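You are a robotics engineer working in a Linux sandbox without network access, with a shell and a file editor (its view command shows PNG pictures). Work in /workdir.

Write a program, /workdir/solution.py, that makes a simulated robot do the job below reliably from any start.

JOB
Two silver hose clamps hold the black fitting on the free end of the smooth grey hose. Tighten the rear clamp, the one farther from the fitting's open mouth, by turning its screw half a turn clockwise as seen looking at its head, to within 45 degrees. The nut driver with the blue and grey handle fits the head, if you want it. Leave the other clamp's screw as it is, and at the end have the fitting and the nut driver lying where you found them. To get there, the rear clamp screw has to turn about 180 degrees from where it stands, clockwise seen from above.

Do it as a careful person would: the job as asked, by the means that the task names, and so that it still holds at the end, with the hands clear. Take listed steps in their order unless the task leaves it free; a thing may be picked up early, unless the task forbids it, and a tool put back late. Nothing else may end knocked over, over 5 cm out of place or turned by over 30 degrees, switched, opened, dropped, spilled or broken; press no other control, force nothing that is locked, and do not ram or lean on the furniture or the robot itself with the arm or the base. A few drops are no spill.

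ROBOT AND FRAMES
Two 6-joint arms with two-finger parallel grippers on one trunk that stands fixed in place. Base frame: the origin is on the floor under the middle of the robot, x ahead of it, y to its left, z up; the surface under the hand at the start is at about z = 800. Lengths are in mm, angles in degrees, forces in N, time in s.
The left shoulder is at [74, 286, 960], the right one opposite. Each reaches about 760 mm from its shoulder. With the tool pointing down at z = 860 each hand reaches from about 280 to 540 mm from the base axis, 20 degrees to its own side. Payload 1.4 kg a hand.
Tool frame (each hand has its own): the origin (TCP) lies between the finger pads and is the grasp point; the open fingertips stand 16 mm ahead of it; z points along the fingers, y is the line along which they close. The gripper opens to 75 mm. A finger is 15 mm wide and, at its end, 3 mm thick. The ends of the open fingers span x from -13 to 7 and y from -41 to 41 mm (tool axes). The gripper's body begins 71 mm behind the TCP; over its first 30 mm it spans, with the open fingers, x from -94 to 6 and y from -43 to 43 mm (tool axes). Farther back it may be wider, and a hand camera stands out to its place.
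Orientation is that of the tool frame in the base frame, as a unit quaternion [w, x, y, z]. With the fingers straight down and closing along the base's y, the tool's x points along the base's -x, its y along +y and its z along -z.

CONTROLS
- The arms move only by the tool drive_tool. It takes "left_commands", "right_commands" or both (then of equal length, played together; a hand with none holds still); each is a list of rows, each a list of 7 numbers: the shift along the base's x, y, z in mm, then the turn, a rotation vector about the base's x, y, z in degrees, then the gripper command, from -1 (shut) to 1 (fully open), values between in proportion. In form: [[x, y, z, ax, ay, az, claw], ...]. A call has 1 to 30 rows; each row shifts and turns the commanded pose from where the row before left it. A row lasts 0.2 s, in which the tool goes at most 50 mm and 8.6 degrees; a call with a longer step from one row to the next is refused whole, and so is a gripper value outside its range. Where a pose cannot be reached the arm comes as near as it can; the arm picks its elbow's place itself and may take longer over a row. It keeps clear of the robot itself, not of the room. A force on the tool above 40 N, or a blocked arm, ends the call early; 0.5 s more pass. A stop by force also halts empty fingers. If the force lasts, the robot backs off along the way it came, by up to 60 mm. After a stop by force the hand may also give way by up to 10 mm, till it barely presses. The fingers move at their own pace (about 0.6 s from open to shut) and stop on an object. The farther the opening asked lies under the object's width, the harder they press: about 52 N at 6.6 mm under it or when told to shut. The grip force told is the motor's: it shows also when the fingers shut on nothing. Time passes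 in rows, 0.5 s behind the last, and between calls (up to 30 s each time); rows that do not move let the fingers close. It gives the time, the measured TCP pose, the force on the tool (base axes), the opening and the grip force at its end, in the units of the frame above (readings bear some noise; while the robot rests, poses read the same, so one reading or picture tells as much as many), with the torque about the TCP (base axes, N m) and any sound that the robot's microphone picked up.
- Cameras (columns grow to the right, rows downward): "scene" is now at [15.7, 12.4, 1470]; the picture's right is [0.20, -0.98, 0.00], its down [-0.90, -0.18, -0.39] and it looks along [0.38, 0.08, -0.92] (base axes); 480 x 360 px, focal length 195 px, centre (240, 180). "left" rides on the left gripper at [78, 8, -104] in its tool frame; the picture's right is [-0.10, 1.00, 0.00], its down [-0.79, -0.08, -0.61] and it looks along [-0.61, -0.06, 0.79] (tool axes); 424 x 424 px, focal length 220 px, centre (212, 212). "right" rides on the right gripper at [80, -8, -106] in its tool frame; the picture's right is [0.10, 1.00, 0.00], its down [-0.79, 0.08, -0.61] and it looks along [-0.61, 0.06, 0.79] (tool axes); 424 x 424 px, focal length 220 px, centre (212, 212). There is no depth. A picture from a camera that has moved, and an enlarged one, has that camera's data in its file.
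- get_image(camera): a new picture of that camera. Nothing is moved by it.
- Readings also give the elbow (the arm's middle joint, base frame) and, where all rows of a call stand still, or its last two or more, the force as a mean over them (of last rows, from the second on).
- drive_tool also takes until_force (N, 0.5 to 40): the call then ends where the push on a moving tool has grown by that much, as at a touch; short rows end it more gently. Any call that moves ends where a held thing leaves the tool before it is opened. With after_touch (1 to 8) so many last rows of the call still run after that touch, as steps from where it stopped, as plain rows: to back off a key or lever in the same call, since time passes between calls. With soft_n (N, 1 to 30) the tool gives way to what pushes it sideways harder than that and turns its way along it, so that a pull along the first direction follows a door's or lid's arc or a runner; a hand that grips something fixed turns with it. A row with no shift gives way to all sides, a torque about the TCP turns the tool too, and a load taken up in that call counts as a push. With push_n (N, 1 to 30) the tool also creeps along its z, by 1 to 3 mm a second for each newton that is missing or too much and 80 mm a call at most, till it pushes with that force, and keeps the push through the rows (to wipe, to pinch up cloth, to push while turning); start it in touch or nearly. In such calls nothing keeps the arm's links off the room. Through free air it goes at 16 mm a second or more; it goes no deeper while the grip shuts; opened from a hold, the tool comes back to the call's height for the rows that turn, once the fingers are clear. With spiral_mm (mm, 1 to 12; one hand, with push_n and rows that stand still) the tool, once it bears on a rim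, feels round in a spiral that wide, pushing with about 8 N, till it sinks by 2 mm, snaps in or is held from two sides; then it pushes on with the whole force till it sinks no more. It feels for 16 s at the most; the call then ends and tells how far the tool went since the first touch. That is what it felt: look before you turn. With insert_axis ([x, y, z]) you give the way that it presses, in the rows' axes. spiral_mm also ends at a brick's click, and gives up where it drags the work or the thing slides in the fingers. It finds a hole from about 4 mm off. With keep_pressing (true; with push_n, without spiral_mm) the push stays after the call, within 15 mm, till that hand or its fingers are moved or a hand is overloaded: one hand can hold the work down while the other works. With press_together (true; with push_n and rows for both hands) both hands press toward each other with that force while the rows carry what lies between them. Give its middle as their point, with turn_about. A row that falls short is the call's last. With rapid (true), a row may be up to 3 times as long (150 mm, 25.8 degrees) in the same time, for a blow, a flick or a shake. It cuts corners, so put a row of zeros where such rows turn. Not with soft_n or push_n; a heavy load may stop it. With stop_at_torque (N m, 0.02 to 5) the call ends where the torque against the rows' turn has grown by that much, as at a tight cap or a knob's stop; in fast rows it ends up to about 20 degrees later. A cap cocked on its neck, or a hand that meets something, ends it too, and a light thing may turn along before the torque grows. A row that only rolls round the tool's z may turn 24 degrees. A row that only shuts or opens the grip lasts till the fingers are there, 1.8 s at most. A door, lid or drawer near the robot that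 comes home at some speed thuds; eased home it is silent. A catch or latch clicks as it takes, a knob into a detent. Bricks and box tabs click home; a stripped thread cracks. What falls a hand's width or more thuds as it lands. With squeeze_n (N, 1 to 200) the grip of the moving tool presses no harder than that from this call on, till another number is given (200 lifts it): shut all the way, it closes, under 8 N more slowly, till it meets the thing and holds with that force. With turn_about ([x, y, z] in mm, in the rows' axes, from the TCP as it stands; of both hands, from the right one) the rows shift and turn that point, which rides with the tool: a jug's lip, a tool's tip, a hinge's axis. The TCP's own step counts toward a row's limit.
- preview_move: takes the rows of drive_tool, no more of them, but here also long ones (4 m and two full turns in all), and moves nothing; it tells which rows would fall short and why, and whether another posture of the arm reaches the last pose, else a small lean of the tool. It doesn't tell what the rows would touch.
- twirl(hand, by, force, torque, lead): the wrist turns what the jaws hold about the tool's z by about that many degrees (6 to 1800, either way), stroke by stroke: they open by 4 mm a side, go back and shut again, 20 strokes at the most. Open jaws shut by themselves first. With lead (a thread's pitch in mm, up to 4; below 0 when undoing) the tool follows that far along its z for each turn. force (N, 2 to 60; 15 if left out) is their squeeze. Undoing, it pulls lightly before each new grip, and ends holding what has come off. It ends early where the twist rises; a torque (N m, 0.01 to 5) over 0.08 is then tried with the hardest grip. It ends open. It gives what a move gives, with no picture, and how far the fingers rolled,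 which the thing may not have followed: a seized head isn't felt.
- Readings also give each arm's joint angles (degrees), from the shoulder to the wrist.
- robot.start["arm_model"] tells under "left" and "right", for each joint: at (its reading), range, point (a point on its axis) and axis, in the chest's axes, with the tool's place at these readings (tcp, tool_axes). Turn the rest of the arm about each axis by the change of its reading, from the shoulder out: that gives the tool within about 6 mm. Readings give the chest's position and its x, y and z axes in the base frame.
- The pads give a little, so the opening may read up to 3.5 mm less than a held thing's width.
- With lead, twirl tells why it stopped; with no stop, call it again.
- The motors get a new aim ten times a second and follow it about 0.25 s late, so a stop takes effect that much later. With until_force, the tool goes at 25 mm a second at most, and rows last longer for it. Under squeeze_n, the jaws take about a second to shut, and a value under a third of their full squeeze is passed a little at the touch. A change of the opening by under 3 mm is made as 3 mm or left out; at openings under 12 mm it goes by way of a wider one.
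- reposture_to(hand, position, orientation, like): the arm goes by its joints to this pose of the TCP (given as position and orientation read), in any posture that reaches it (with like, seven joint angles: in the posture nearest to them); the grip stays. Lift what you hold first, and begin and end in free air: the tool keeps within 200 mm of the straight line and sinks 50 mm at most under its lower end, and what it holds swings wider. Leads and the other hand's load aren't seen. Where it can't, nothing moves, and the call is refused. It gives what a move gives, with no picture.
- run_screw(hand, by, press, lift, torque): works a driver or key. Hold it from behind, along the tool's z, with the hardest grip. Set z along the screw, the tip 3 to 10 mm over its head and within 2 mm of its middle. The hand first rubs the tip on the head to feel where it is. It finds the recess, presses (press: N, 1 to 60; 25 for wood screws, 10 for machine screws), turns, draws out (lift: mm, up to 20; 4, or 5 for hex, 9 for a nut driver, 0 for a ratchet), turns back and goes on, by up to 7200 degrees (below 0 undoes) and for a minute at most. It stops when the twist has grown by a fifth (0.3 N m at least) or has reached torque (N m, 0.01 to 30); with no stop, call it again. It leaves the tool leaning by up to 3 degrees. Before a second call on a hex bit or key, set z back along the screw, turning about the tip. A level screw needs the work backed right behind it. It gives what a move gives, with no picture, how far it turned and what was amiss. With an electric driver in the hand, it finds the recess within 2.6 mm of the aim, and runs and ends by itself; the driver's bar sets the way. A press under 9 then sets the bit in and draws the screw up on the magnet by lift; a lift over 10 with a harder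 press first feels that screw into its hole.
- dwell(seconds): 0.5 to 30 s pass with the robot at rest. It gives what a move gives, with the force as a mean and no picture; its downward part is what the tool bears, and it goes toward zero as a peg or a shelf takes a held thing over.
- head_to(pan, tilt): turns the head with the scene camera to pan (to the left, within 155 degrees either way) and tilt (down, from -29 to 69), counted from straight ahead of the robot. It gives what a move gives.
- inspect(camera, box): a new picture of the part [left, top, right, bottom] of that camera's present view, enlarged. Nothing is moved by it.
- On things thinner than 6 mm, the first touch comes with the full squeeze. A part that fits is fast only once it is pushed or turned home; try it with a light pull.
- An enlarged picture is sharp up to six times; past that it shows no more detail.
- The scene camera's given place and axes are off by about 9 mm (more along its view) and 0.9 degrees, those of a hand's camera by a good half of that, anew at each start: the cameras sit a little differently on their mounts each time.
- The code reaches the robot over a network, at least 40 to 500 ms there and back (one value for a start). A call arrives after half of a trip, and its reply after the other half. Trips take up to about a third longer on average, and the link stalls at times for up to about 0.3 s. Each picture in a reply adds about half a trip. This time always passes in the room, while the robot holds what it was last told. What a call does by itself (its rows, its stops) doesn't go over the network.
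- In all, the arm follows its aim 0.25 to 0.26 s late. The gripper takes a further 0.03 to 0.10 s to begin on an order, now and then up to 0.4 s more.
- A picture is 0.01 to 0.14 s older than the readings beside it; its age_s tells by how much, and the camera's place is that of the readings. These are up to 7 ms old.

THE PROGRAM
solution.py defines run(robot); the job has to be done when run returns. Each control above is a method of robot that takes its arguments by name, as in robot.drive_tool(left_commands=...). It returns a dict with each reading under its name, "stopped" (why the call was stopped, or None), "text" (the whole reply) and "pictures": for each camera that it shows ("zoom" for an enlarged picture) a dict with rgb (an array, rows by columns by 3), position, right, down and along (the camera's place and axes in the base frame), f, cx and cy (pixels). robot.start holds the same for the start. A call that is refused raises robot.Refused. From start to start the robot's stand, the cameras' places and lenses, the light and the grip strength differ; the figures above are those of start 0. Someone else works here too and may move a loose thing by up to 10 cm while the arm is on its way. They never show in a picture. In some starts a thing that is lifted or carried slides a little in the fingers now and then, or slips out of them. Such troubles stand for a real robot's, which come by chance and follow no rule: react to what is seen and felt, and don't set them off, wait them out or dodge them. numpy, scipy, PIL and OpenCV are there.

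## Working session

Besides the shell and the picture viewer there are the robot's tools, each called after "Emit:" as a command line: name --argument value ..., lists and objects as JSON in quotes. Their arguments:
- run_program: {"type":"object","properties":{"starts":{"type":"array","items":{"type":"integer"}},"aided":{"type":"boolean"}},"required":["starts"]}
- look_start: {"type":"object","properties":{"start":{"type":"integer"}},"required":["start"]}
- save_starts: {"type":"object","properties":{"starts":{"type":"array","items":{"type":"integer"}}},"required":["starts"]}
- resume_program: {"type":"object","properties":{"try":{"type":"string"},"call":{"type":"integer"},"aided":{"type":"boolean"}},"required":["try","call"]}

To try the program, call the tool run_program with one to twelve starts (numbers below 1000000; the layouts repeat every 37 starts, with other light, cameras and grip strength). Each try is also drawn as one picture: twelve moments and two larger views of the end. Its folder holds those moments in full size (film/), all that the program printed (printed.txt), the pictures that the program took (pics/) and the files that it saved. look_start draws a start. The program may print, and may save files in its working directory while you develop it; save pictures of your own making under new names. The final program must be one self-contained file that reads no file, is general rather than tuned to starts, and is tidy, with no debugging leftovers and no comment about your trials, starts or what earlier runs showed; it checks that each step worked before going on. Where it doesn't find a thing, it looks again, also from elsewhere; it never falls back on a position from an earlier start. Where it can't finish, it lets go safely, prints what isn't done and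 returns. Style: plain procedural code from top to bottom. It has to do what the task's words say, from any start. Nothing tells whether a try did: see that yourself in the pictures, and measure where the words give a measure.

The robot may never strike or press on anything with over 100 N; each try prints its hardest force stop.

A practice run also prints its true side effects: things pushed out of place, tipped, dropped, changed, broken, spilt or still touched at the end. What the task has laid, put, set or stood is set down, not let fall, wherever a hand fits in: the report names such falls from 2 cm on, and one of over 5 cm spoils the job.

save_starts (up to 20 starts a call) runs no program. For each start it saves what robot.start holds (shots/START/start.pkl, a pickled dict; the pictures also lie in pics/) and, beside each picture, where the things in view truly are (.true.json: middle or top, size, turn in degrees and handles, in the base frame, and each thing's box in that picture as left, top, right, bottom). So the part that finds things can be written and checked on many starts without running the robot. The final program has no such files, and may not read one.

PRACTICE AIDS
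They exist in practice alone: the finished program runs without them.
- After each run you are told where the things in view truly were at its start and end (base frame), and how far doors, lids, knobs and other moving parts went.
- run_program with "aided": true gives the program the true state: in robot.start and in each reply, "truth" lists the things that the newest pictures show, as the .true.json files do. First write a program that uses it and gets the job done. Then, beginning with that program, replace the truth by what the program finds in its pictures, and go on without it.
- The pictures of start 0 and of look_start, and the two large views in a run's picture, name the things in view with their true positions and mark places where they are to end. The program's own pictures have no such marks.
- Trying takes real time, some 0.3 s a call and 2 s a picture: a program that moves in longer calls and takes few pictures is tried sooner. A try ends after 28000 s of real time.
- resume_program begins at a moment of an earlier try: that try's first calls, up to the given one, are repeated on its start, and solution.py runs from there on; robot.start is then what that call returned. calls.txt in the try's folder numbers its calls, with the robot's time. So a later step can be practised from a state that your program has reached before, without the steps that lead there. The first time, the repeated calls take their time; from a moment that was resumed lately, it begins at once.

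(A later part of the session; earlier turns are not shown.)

Emit:
run_program --starts '[41,58,222,1234,4096,31415,65537,271828,500009,999983]'

```text
start 41: the program ran to its end; ended at 138 s after 116 calls; force stops 0; side effects: none; picture: runs/021_start41/film.png
truly, at the start (base frame, mm): cam adapter middle [478.0, -131.0, 816.0], turned -175.0 degrees; outlet hose middle [599.0, -170.0, 851.0]; nut driver middle [400.0, 262.0, 816.0], turned 90.0 degrees; timber offcut middle [690.0, -214.0, 818.0], turned 90.0 degrees; gauge coupler middle [582.0, 340.0, 827.0], turned -177.0 degrees
truly, at the end (base frame, mm): rear clamp screw middle [465.0, -151.0, 835.0], turned to 175.9 degrees (shut 0.0, open 1980.0); nut driver middle [400.0, 262.0, 816.0], turned 90.0 degrees; test valve lever middle [566.0, 365.0, 845.0], turned to 0.0 degrees (shut 0.0, open 90.0); gauge coupler first cam lever middle [559.0, 291.0, 818.0], turned to 0.0 degrees (shut 0.0, open 125.0); front clamp screw middle [470.0, -141.0, 808.0], turned to 0.0 degrees (shut 0.0, open 720.0); cam adapter middle [478.0, -130.0, 816.0], turned -175.0 degrees; gauge coupler middle [582.0, 340.0, 827.0], turned -177.0 degrees; dust cap second cam lever middle [549.0, 498.0, 818.0], turned to -0.0 degrees (shut 0.0, open 125.0); dust cap middle [575.0, 501.0, 818.0], turned -10.0 degrees; dust cap first cam lever middle [599.0, 489.0, 818.0], turned to -0.0 degrees (shut 0.0, open 125.0); outlet hose middle [599.0, -170.0, 851.0]; clamp tray middle [700.0, 415.0, 815.0], turned 90.0 degrees; hose clamp middle [721.0, 367.0, 809.0], turned 100.0 degrees; worn rubber gasket middle [655.0, 550.0, 802.0], turned 90.0 degrees
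truly, parts that move: dust cap second cam lever turns from 0 (shut) to 125 (open) degrees: -0 at the start, -0 to -0 on the way, -0 at the end; dust cap first cam lever turns from 0 (shut) to 125 (open) degrees: -0 at the start, -0 to -0 on the way, -0 at the end; test valve lever turns from 0 (shut) to 90 (open) degrees: 0 at the start, 0 to 0 on the way, 0 at the end; rear clamp screw turns from 0 (shut) to 1980 (open) degrees: 0 at the start, 0 to 175.9 on the way, 175.9 at the end; front clamp screw turns from 0 (shut) to 720 (open) degrees: 0 at the start, 0 to 0 on the way, 0 at the end; pump outlet clamp screw turns from 0 (shut) to 720 (open) degrees: 630 at the start, 630 to 630 on the way, 630 at the end; gauge coupler first cam lever turns from 0 (shut) to 125 (open) degrees: 0 at the start, 0 to 0 on the way, 0 at the end
The rear clamp screw is turned by 176 degrees.

start 58: the program ran to its end; ended at 145 s after 114 calls; force stops 0; side effects: none; picture: runs/021_start58/film.png
truly, at the start (base frame, mm): rear clamp screw middle [365.0, -102.0, 835.0], turned to 0.0 degrees (shut 0.0, open 1980.0); cam adapter middle [378.0, -81.0, 816.0], turned -174.0 degrees; front clamp screw middle [369.0, -93.0, 808.0], turned to 0.0 degrees (shut 0.0, open 720.0); outlet hose middle [499.0, -120.0, 851.0]; nut driver middle [300.0, 312.0, 816.0], turned 90.0 degrees; timber offcut middle [590.0, -164.0, 818.0], turned 90.0 degrees; gauge coupler first cam lever middle [459.0, 341.0, 818.0], turned to 0.0 degrees (shut 0.0, open 125.0); gauge coupler middle [482.0, 390.0, 827.0], turned -177.0 degrees; test valve lever middle [466.0, 415.0, 845.0], turned to 0.0 degrees (shut 0.0, open 90.0); pump wire middle [691.0, -182.0, 824.0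]
truly, at the end (base frame, mm): rear clamp screw middle [365.0, -98.0, 835.0], turned to 177.7 degrees (shut 0.0, open 1980.0); nut driver middle [300.0, 312.0, 816.0], turned 90.0 degrees; gauge coupler first cam lever middle [459.0, 341.0, 818.0], turned to 0.0 degrees (shut 0.0, open 125.0); test valve lever middle [466.0, 415.0, 845.0], turned to 0.0 degrees (shut 0.0, open 90.0); cam adapter middle [378.0, -77.0, 816.0], turned -176.0 degrees; front clamp screw middle [370.0, -89.0, 808.0], turned to 0.0 degrees (shut 0.0, open 720.0); gauge coupler middle [482.0, 390.0, 827.0], turned -177.0 degrees; outlet hose middle [499.0, -118.0, 851.0]; hose clamp middle [572.0, 461.0, 809.0], turned -170.0 degrees; clamp tray middle [600.0, 465.0, 815.0], turned 90.0 degrees; hose clamp middle [621.0, 417.0, 809.0], turned 100.0 degrees; hose clamp middle [621.0, 507.0, 809.0], turned -70.0 degrees; timber offcut middle [590.0, -164.0, 818.0], turned 90.0 degrees; strainer bowl middle [728.0, 405.0, 875.0], turned 90.0 degrees; battery plug middle [535.0, 688.0, 893.0], turned 90.0 degrees; supply valve lever middle [705.0, 495.0, 864.0], turned to 0.0 degrees (shut 0.0, open 90.0)
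truly, parts that move: rear clamp screw turns from 0 (shut) to 1980 (open) degrees: 0 at the start, 0 to 177.7 on the way, 177.7 at the end; front clamp screw turns from 0 (shut) to 720 (open) degrees: 0 at the start, 0 to 0 on the way, 0 at the end; gauge coupler first cam lever turns from 0 (shut) to 125 (open) degrees: 0 at the start, 0 to 0 on the way, 0 at the end; test valve lever turns from 0 (shut) to 90 (open) degrees: 0 at the start, 0 to 0 on the way, 0 at the end; supply valve lever turns from 0 (shut) to 90 (open) degrees: 0 at the start, 0 to 0 on the way, 0 at the end; pump outlet clamp screw turns from 0 (shut) to 720 (open) degrees: 630 at the start, 630 to 630 on the way, 630 at the end
The rear clamp screw is turned by 177 degrees.

start 222: the program ran to its end; ended at 158 s after 150 calls; force stops 0; side effects: none; picture: runs/021_start222/film.png
truly, at the start (base frame, mm): cam adapter middle [478.0, -131.0, 816.0], turned -175.0 degrees; outlet hose middle [599.0, -170.0, 851.0]; nut driver middle [400.0, 262.0, 816.0], turned 90.0 degrees; timber offcut middle [690.0, -214.0, 818.0], turned 90.0 degrees
truly, at the end (base frame, mm): rear clamp screw middle [465.0, -149.0, 835.0], turned to 175.0 degrees (shut 0.0, open 1980.0); nut driver middle [400.0, 262.0, 816.0], turned 90.0 degrees; test valve lever middle [566.0, 365.0, 845.0], turned to 0.0 degrees (shut 0.0, open 90.0); front clamp screw middle [470.0, -140.0, 808.0], turned to 0.0 degrees (shut 0.0, open 720.0); cam adapter middle [478.0, -128.0, 816.0], turned -176.0 degrees; gauge coupler first cam lever middle [559.0, 291.0, 818.0], turned to 0.0 degrees (shut 0.0, open 125.0); gauge coupler middle [582.0, 340.0, 827.0], turned -177.0 degrees; outlet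 hose middle [599.0, -169.0, 851.0]; clamp tray middle [700.0, 415.0, 815.0], turned 90.0 degrees; hose clamp middle [721.0, 367.0, 809.0], turned 100.0 degrees
truly, parts that move: test valve lever turns from 0 (shut) to 90 (open) degrees: 0 at the start, 0 to 0 on the way, 0 at the end; rear clamp screw turns from 0 (shut) to 1980 (open) degrees: 0 at the start, 0 to 175 on the way, 175 at the end; front clamp screw turns from 0 (shut) to 720 (open) degrees: 0 at the start, 0 to 0 on the way, 0 at the end; pump outlet clamp screw turns from 0 (shut) to 720 (open) degrees: 630 at the start, 630 to 630 on the way, 630 at the end; gauge coupler first cam lever turns from 0 (shut) to 125 (open) degrees: 0 at the start, 0 to 0 on the way, 0 at the end
The rear clamp screw is turned by 175 degrees.

start 1234: the program ran to its end; ended at 128 s after 107 calls; force stops 0; side effects: none; picture: runs/021_start1234/film.png
truly, at the start (base frame, mm): rear clamp screw middle [365.0, -102.0, 835.0], turned to 0.0 degrees (shut 0.0, open 1980.0); cam adapter middle [378.0, -81.0, 816.0], turned -174.0 degrees; front clamp screw middle [369.0, -93.0, 808.0], turned to 0.0 degrees (shut 0.0, open 720.0); outlet hose middle [499.0, -120.0, 851.0]; nut driver middle [300.0, 312.0, 816.0], turned 90.0 degrees; timber offcut middle [590.0, -164.0, 818.0], turned 90.0 degrees; gauge coupler first cam lever middle [459.0, 341.0, 818.0], turned to 0.0 degrees (shut 0.0, open 125.0); gauge coupler second cam lever middle [510.0, 343.0, 818.0], turned to 0.0 degrees (shut 0.0, open 125.0); gauge coupler middle [482.0, 390.0, 827.0], turned -177.0 degrees; test valve lever middle [466.0, 415.0, 845.0], turned to 0.0 degrees (shut 0.0, open 90.0); pump wire middle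 [691.0, -182.0, 824.0]
truly, at the end (base frame, mm): rear clamp screw middle [365.0, -96.0, 835.0], turned to 176.8 degrees (shut 0.0, open 1980.0); nut driver middle [300.0, 312.0, 816.0], turned 90.0 degrees; test valve lever middle [466.0, 415.0, 845.0], turned to 0.0 degrees (shut 0.0, open 90.0); gauge coupler first cam lever middle [459.0, 341.0, 818.0], turned to 0.0 degrees (shut 0.0, open 125.0); cam adapter middle [379.0, -76.0, 816.0], turned -176.0 degrees; front clamp screw middle [370.0, -87.0, 808.0], turned to 0.0 degrees (shut 0.0, open 720.0); gauge coupler middle [482.0, 390.0, 827.0], turned -177.0 degrees; gauge coupler second cam lever middle [510.0, 343.0, 818.0], turned to 0.0 degrees (shut 0.0, open 125.0); outlet hose middle [499.0, -118.0, 851.0]; hose clamp middle [572.0, 461.0, 809.0], turned -170.0 degrees; clamp tray middle [600.0, 465.0, 815.0], turned 90.0 degrees; hose clamp middle [621.0, 417.0, 809.0], turned 100.0 degrees; hose clamp middle [621.0, 507.0, 809.0], turned -70.0 degrees; timber offcut middle [590.0, -164.0, 818.0], turned 90.0 degrees; battery plug middle [535.0, 688.0, 893.0], turned 90.0 degrees; strainer bowl middle [728.0, 405.0, 875.0], turned 90.0 degrees
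truly, parts that move: rear clamp screw turns from 0 (shut) to 1980 (open) degrees: 0 at the start, 0 to 176.8 on the way, 176.8 at the end; front clamp screw turns from 0 (shut) to 720 (open) degrees: 0 at the start, 0 to 0 on the way, 0 at the end; gauge coupler first cam lever turns from 0 (shut) to 125 (open) degrees: 0 at the start, 0 to 0 on the way, 0 at the end; gauge coupler second cam lever turns from 0 (shut) to 125 (open) degrees: 0 at the start, 0 to 0 on the way, 0 at the end; test valve lever turns from 0 (shut) to 90 (open) degrees: 0 at the start, 0 to 0 on the way, 0 at the end; pump outlet clamp screw turns from 0 (shut) to 720 (open) degrees: 630 at the start, 630 to 630 on the way, 630 at the end
The rear clamp screw is turned by 177 degrees.

start 4096: the program ran to its end; ended at 160 s after 107 calls; force stops 0; side effects: none; picture: runs/021_start4096/film.png
truly, at the start (base frame, mm): rear clamp screw middle [415.0, -102.0, 835.0], turned to 0.0 degrees (shut 0.0, open 1980.0); cam adapter middle [428.0, -81.0, 816.0], turned -175.0 degrees; outlet hose middle [549.0, -120.0, 851.0]; nut driver middle [350.0, 312.0, 816.0], turned 90.0 degrees; gauge coupler first cam lever middle [509.0, 341.0, 818.0], turned to 0.0 degrees (shut 0.0, open 125.0); timber offcut middle [640.0, -164.0, 818.0], turned 90.0 degrees; gauge coupler middle [532.0, 390.0, 827.0], turned -177.0 degrees; test valve lever middle [516.0, 415.0, 845.0], turned to 0.0 degrees (shut 0.0, open 90.0)
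truly, at the end (base frame, mm): rear clamp screw middle [415.0, -97.0, 835.0], turned to 177.3 degrees (shut 0.0, open 1980.0); nut driver middle [350.0, 312.0, 816.0], turned 90.0 degrees; gauge coupler first cam lever middle [509.0, 341.0, 818.0], turned to 0.0 degrees (shut 0.0, open 125.0); test valve lever middle [516.0, 415.0, 845.0], turned to 0.0 degrees (shut 0.0, open 90.0); front clamp screw middle [420.0, -87.0, 808.0], turned to 0.0 degrees (shut 0.0, open 720.0); cam adapter middle [429.0, -76.0, 816.0], turned -176.0 degrees; gauge coupler middle [532.0, 390.0, 827.0], turned -177.0 degrees; dust cap middle [525.0, 551.0, 818.0], turned -10.0 degrees; outlet hose middle [549.0, -118.0, 851.0]; dust cap first cam lever middle [549.0, 539.0, 818.0], turned to -0.0 degrees (shut 0.0, open 125.0); hose clamp middle [622.0, 460.0, 809.0], turned -170.0 degrees; clamp tray middle [650.0, 465.0, 815.0], turned 90.0 degrees; hose clamp middle [671.0, 417.0, 809.0], turned 100.0 degrees; hose clamp middle [671.0, 507.0, 809.0], turned -70.0 degrees; worn rubber gasket middle [605.0, 600.0, 802.0], turned 90.0 degrees
truly, parts that move: rear clamp screw turns from 0 (shut) to 1980 (open) degrees: 0 at the start, 0 to 177.3 on the way, 177.3 at the end; gauge coupler first cam lever turns from 0 (shut) to 125 (open) degrees: 0 at the start, 0 to 0 on the way, 0 at the end; test valve lever turns from 0 (shut) to 90 (open) degrees: 0 at the start, 0 to 0 on the way, 0 at the end; dust cap first cam lever turns from 0 (shut) to 125 (open) degrees: -0 at the start, -0 to -0 on the way, -0 at the end; front clamp screw turns from 0 (shut) to 720 (open) degrees: 0 at the start, 0 to 0 on the way, 0 at the end; pump outlet clamp screw turns from 0 (shut) to 720 (open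) degrees: 630 at the start, 630 to 630 on the way, 630 at the end
The rear clamp screw is turned by 177 degrees.

start 31415: the program ran to its end; ended at 136 s after 110 calls; force stops 0; side effects: none; picture: runs/021_start31415/film.png
truly, at the start (base frame, mm): rear clamp screw middle [415.0, -152.0, 835.0], turned to 0.0 degrees (shut 0.0, open 1980.0); nut driver middle [350.0, 262.0, 816.0], turned 90.0 degrees; cam adapter middle [428.0, -131.0, 816.0], turned -175.0 degrees; front clamp screw middle [419.0, -143.0, 808.0], turned to 0.0 degrees (shut 0.0, open 720.0); gauge coupler middle [532.0, 340.0, 827.0], turned -177.0 degrees; outlet hose middle [549.0, -170.0, 851.0]; test valve lever middle [516.0, 365.0, 845.0], turned to 0.0 degrees (shut 0.0, open 90.0)
truly, at the end (base frame, mm): rear clamp screw middle [414.0, -154.0, 835.0], turned to 176.8 degrees (shut 0.0, open 1980.0); nut driver middle [350.0, 262.0, 816.0], turned 90.0 degrees; test valve lever middle [516.0, 365.0, 845.0], turned to 0.0 degrees (shut 0.0, open 90.0); gauge coupler first cam lever middle [509.0, 291.0, 818.0], turned to 0.0 degrees (shut 0.0, open 125.0); front clamp screw middle [418.0, -145.0, 808.0], turned to 0.0 degrees (shut 0.0, open 720.0); cam adapter middle [427.0, -133.0, 816.0], turned -174.0 degrees; gauge coupler middle [532.0, 340.0, 827.0], turned -177.0 degrees; dust cap second cam lever middle [499.0, 498.0, 818.0], turned to -0.0 degrees (shut 0.0, open 125.0); dust cap middle [525.0, 501.0, 818.0], turned -10.0 degrees; dust cap first cam lever middle [549.0, 489.0, 818.0], turned to -0.0 degrees (shut 0.0, open 125.0); outlet hose middle [549.0, -171.0, 851.0]; hose clamp middle [622.0, 410.0, 809.0], turned -170.0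 degrees; clamp tray middle [650.0, 415.0, 815.0], turned 90.0 degrees; hose clamp middle [671.0, 367.0, 809.0], turned 100.0 degrees; worn rubber gasket middle [605.0, 550.0, 802.0], turned 90.0 degrees; hose clamp middle [671.0, 457.0, 809.0], turned -70.0 degrees
truly, parts that move: rear clamp screw turns from 0 (shut) to 1980 (open) degrees: 0 at the start, 0 to 176.8 on the way, 176.8 at the end; front clamp screw turns from 0 (shut) to 720 (open) degrees: 0 at the start, 0 to 0 on the way, 0 at the end; test valve lever turns from 0 (shut) to 90 (open) degrees: 0 at the start, 0 to 0 on the way, 0 at the end; dust cap second cam lever turns from 0 (shut) to 125 (open) degrees: -0 at the start, -0 to -0 on the way, -0 at the end; dust cap first cam lever turns from 0 (shut) to 125 (open) degrees: -0 at the start, -0 to -0 on the way, -0 at the end; gauge coupler first cam lever turns from 0 (shut) to 125 (open) degrees: 0 at the start, 0 to 0 on the way, 0 at the end; pump outlet clamp screw turns from 0 (shut) to 720 (open) degrees: 630 at the start, 630 to 630 on the way, 630 at the end
The rear clamp screw is turned by 177 degrees.

start 65537: the program ran to its end; ended at 120 s after 115 calls; force stops 0; side effects: none; picture: runs/021_start65537/film.png
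truly, at the start (base frame, mm): rear clamp screw middle [415.0, -152.0, 835.0], turned to 0.0 degrees (shut 0.0, open 1980.0); cam adapter middle [428.0, -131.0, 816.0], turned -174.0 degrees; front clamp screw middle [419.0, -143.0, 808.0], turned to 0.0 degrees (shut 0.0, open 720.0); nut driver middle [350.0, 262.0, 816.0], turned 90.0 degrees; gauge coupler first cam lever middle [509.0, 291.0, 818.0], turned to 0.0 degrees (shut 0.0, open 125.0); outlet hose middle [549.0, -170.0, 851.0]; gauge coupler middle [532.0, 340.0, 827.0], turned -177.0 degrees; test valve lever middle [516.0, 365.0, 845.0], turned to 0.0 degrees (shut 0.0, open 90.0)
truly, at the end (base frame, mm): rear clamp screw middle [415.0, -150.0, 835.0], turned to 176.8 degrees (shut 0.0, open 1980.0); nut driver middle [350.0, 262.0, 816.0], turned 90.0 degrees; test valve lever middle [516.0, 365.0, 845.0], turned to 0.0 degrees (shut 0.0, open 90.0); gauge coupler first cam lever middle [509.0, 291.0, 818.0], turned to 0.0 degrees (shut 0.0, open 125.0); front clamp screw middle [420.0, -140.0, 808.0], turned to 0.0 degrees (shut 0.0, open 720.0); cam adapter middle [428.0, -129.0, 816.0], turned -175.0 degrees; gauge coupler middle [532.0, 340.0, 827.0], turned -177.0 degrees; dust cap first cam lever middle [548.0, 489.0, 818.0], turned to -0.0 degrees (shut 0.0, open 125.0); outlet hose middle [549.0, -169.0, 851.0]; hose clamp middle [622.0, 411.0, 809.0], turned -170.0 degrees; clamp tray middle [650.0, 415.0, 815.0], turned 90.0 degrees; hose clamp middle [671.0, 367.0, 809.0], turned 100.0 degrees; hose clamp middle [671.0, 458.0, 809.0], turned -70.0 degrees; battery plug middle [585.0, 638.0, 893.0], turned 90.0 degrees
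truly, parts that move: rear clamp screw turns from 0 (shut) to 1980 (open) degrees: 0 at the start, 0 to 176.8 on the way, 176.8 at the end; front clamp screw turns from 0 (shut) to 720 (open) degrees: 0 at the start, 0 to 0 on the way, 0 at the end; gauge coupler first cam lever turns from 0 (shut) to 125 (open) degrees: 0 at the start, 0 to 0 on the way, 0 at the end; test valve lever turns from 0 (shut) to 90 (open) degrees: 0 at the start, 0 to 0 on the way, 0 at the end; dust cap first cam lever turns from 0 (shut) to 125 (open) degrees: -0 at the start, -0 to -0 on the way, -0 at the end; pump outlet clamp screw turns from 0 (shut) to 720 (open) degrees: 630 at the start, 630 to 630 on the way, 630 at the end
The rear clamp screw is turned by 177 degrees.

start 271828: the program ran to its end; ended at 145 s after 114 calls; force stops 0; side effects: none; picture: runs/021_start271828/film.png
truly, at the start (base frame, mm): rear clamp screw middle [415.0, -102.0, 835.0], turned to 0.0 degrees (shut 0.0, open 1980.0); front clamp screw middle [419.0, -93.0, 808.0], turned to 0.0 degrees (shut 0.0, open 720.0); cam adapter middle [428.0, -81.0, 816.0], turned -174.0 degrees; outlet hose middle [549.0, -120.0, 851.0]; nut driver middle [350.0, 312.0, 816.0], turned 90.0 degrees; gauge coupler first cam lever middle [509.0, 341.0, 818.0], turned to 0.0 degrees (shut 0.0, open 125.0); timber offcut middle [640.0, -164.0, 818.0], turned 90.0 degrees; gauge coupler middle [532.0, 390.0, 827.0], turned -177.0 degrees; test valve lever middle [516.0, 415.0, 845.0], turned to 0.0 degrees (shut 0.0, open 90.0)
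truly, at the end (base frame, mm): rear clamp screw middle [416.0, -95.0, 835.0], turned to 175.3 degrees (shut 0.0, open 1980.0); nut driver middle [350.0, 312.0, 816.0], turned 90.0 degrees; gauge coupler first cam lever middle [509.0, 341.0, 818.0], turned to 0.0 degrees (shut 0.0, open 125.0); test valve lever middle [516.0, 415.0, 845.0], turned to 0.0 degrees (shut 0.0, open 90.0); front clamp screw middle [421.0, -85.0, 808.0], turned to 0.0 degrees (shut 0.0, open 720.0); cam adapter middle [430.0, -74.0, 816.0], turned -177.0 degrees; gauge coupler middle [532.0, 390.0, 827.0], turned -177.0 degrees; outlet hose middle [549.0, -117.0, 851.0]; dust cap first cam lever middle [548.0, 539.0, 818.0], turned to -0.0 degrees (shut 0.0, open 125.0); hose clamp middle [622.0, 461.0, 809.0], turned -170.0 degrees; clamp tray middle [650.0, 465.0, 815.0], turned 90.0 degrees; hose clamp middle [671.0, 417.0, 809.0], turned 100.0 degrees; hose clamp middle [671.0, 508.0, 809.0], turned -70.0 degrees
truly, parts that move: rear clamp screw turns from 0 (shut) to 1980 (open) degrees: 0 at the start, 0 to 175.3 on the way, 175.3 at the end; front clamp screw turns from 0 (shut) to 720 (open) degrees: 0 at the start, 0 to 0 on the way, 0 at the end; gauge coupler first cam lever turns from 0 (shut) to 125 (open) degrees: 0 at the start, 0 to 0 on the way, 0 at the end; test valve lever turns from 0 (shut) to 90 (open) degrees: 0 at the start, 0 to 0 on the way, 0 at the end; dust cap first cam lever turns from 0 (shut) to 125 (open) degrees: -0 at the start, -0 to -0 on the way, -0 at the end; pump outlet clamp screw turns from 0 (shut) to 720 (open) degrees: 630 at the start, 630 to 630 on the way, 630 at the end
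The rear clamp screw is turned by 176 degrees.

start 500009: the program ran to its end; ended at 129 s after 100 calls; force stops 0; side effects: none; picture: runs/021_start500009/film.png
truly, at the start (base frame, mm): rear clamp screw middle [415.0, -152.0, 835.0], turned to 0.0 degrees (shut 0.0, open 1980.0); front clamp screw middle [419.0, -143.0, 808.0], turned to 0.0 degrees (shut 0.0, open 720.0); cam adapter middle [428.0, -131.0, 816.0], turned -175.0 degrees; outlet hose middle [549.0, -170.0, 851.0]; nut driver middle [350.0, 262.0, 816.0], turned 90.0 degrees; timber offcut middle [640.0, -214.0, 818.0], turned 90.0 degrees; gauge coupler first cam lever middle [509.0, 291.0, 818.0], turned to 0.0 degrees (shut 0.0, open 125.0); gauge coupler middle [532.0, 340.0, 827.0], turned -177.0 degrees; test valve lever middle [516.0, 365.0, 845.0], turned to 0.0 degrees (shut 0.0, open 90.0); pump wire middle [741.0, -232.0, 824.0]
truly, at the end (base frame, mm): rear clamp screw middle [415.0, -153.0, 835.0], turned to 175.6 degrees (shut 0.0, open 1980.0); nut driver middle [350.0, 262.0, 816.0], turned 90.0 degrees; test valve lever middle [516.0, 365.0, 845.0], turned to 0.0 degrees (shut 0.0, open 90.0); gauge coupler first cam lever middle [509.0, 291.0, 818.0], turned to 0.0 degrees (shut 0.0, open 125.0); front clamp screw middle [419.0, -144.0, 808.0], turned to 0.0 degrees (shut 0.0, open 720.0); cam adapter middle [427.0, -132.0, 816.0], turned -174.0 degrees; gauge coupler middle [532.0, 340.0, 827.0], turned -177.0 degrees; outlet hose middle [549.0, -170.0, 851.0]; hose clamp middle [622.0, 410.0, 809.0], turned -170.0 degrees; clamp tray middle [650.0, 415.0, 815.0], turned 90.0 degrees; hose clamp middle [671.0, 367.0, 809.0], turned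 100.0 degrees; hose clamp middle [671.0, 457.0, 809.0], turned -70.0 degrees; battery plug middle [585.0, 637.0, 893.0], turned 90.0 degrees
truly, parts that move: rear clamp screw turns from 0 (shut) to 1980 (open) degrees: 0 at the start, 0 to 175.6 on the way, 175.6 at the end; front clamp screw turns from 0 (shut) to 720 (open) degrees: 0 at the start, 0 to 0 on the way, 0 at the end; gauge coupler first cam lever turns from 0 (shut) to 125 (open) degrees: 0 at the start, 0 to 0 on the way, 0 at the end; test valve lever turns from 0 (shut) to 90 (open) degrees: 0 at the start, 0 to 0 on the way, 0 at the end; pump outlet clamp screw turns from 0 (shut) to 720 (open) degrees: 630 at the start, 630 to 630 on the way, 630 at the end
The rear clamp screw is turned by 177 degrees.

start 999983: the program ran to its end; ended at 171 s after 110 calls; force stops 0; side effects: none; picture: runs/021_start999983/film.png
truly, at the start (base frame, mm): rear clamp screw middle [365.0, -102.0, 835.0], turned to 0.0 degrees (shut 0.0, open 1980.0); front clamp screw middle [369.0, -93.0, 808.0], turned to 0.0 degrees (shut 0.0, open 720.0); cam adapter middle [378.0, -81.0, 816.0], turned -174.0 degrees; outlet hose middle [499.0, -120.0, 851.0]; nut driver middle [300.0, 312.0, 816.0], turned 90.0 degrees; timber offcut middle [590.0, -164.0, 818.0], turned 90.0 degrees; gauge coupler first cam lever middle [459.0, 341.0, 818.0], turned to 0.0 degrees (shut 0.0, open 125.0); gauge coupler second cam lever middle [510.0, 343.0, 818.0], turned to 0.0 degrees (shut 0.0, open 125.0); gauge coupler middle [482.0, 390.0, 827.0], turned -177.0 degrees; test valve lever middle [466.0, 415.0, 845.0], turned to 0.0 degrees (shut 0.0, open 90.0); pump wire middle [691.0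, -182.0, 824.0]
truly, at the end (base frame, mm): rear clamp screw middle [365.0, -99.0, 836.0], turned to 176.0 degrees (shut 0.0, open 1980.0); nut driver middle [300.0, 312.0, 816.0], turned 90.0 degrees; gauge coupler first cam lever middle [459.0, 341.0, 818.0], turned to 0.0 degrees (shut 0.0, open 125.0); test valve lever middle [466.0, 415.0, 845.0], turned to 0.0 degrees (shut 0.0, open 90.0); cam adapter middle [378.0, -78.0, 816.0], turned -176.0 degrees; front clamp screw middle [369.0, -89.0, 808.0], turned to 0.0 degrees (shut 0.0, open 720.0); gauge coupler middle [482.0, 390.0, 827.0], turned -177.0 degrees; gauge coupler second cam lever middle [510.0, 343.0, 818.0], turned to 0.0 degrees (shut 0.0, open 125.0); outlet hose middle [499.0, -119.0, 851.0]; hose clamp middle [572.0, 461.0, 809.0], turned -170.0 degrees; clamp tray middle [600.0, 465.0, 815.0], turned 90.0 degrees; hose clamp middle [621.0, 417.0, 809.0], turned 100.0 degrees; hose clamp middle [621.0, 507.0, 809.0], turned -70.0 degrees; timber offcut middle [590.0, -164.0, 818.0], turned 90.0 degrees; strainer bowl middle [728.0, 405.0, 875.0], turned 90.0 degrees; battery plug middle [535.0, 688.0, 893.0], turned 90.0 degrees
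truly, parts that move: rear clamp screw turns from 0 (shut) to 1980 (open) degrees: 0 at the start, 0 to 176 on the way, 176 at the end; front clamp screw turns from 0 (shut) to 720 (open) degrees: 0 at the start, 0 to 0 on the way, 0 at the end; gauge coupler first cam lever turns from 0 (shut) to 125 (open) degrees: 0 at the start, 0 to 0 on the way, 0 at the end; gauge coupler second cam lever turns from 0 (shut) to 125 (open) degrees: 0 at the start, 0 to 0 on the way, 0 at the end; test valve lever turns from 0 (shut) to 90 (open) degrees: 0 at the start, 0 to 0 on the way, 0 at the end; supply valve lever turns from 0 (shut) to 90 (open) degrees: 0 at the start, 0 to 0 on the way, 0 at the end; pump outlet clamp screw turns from 0 (shut) to 720 (open) degrees: 630 at the start, 630 to 630 on the way, 630 at the end
The rear clamp screw is turned by 176 degrees.
```

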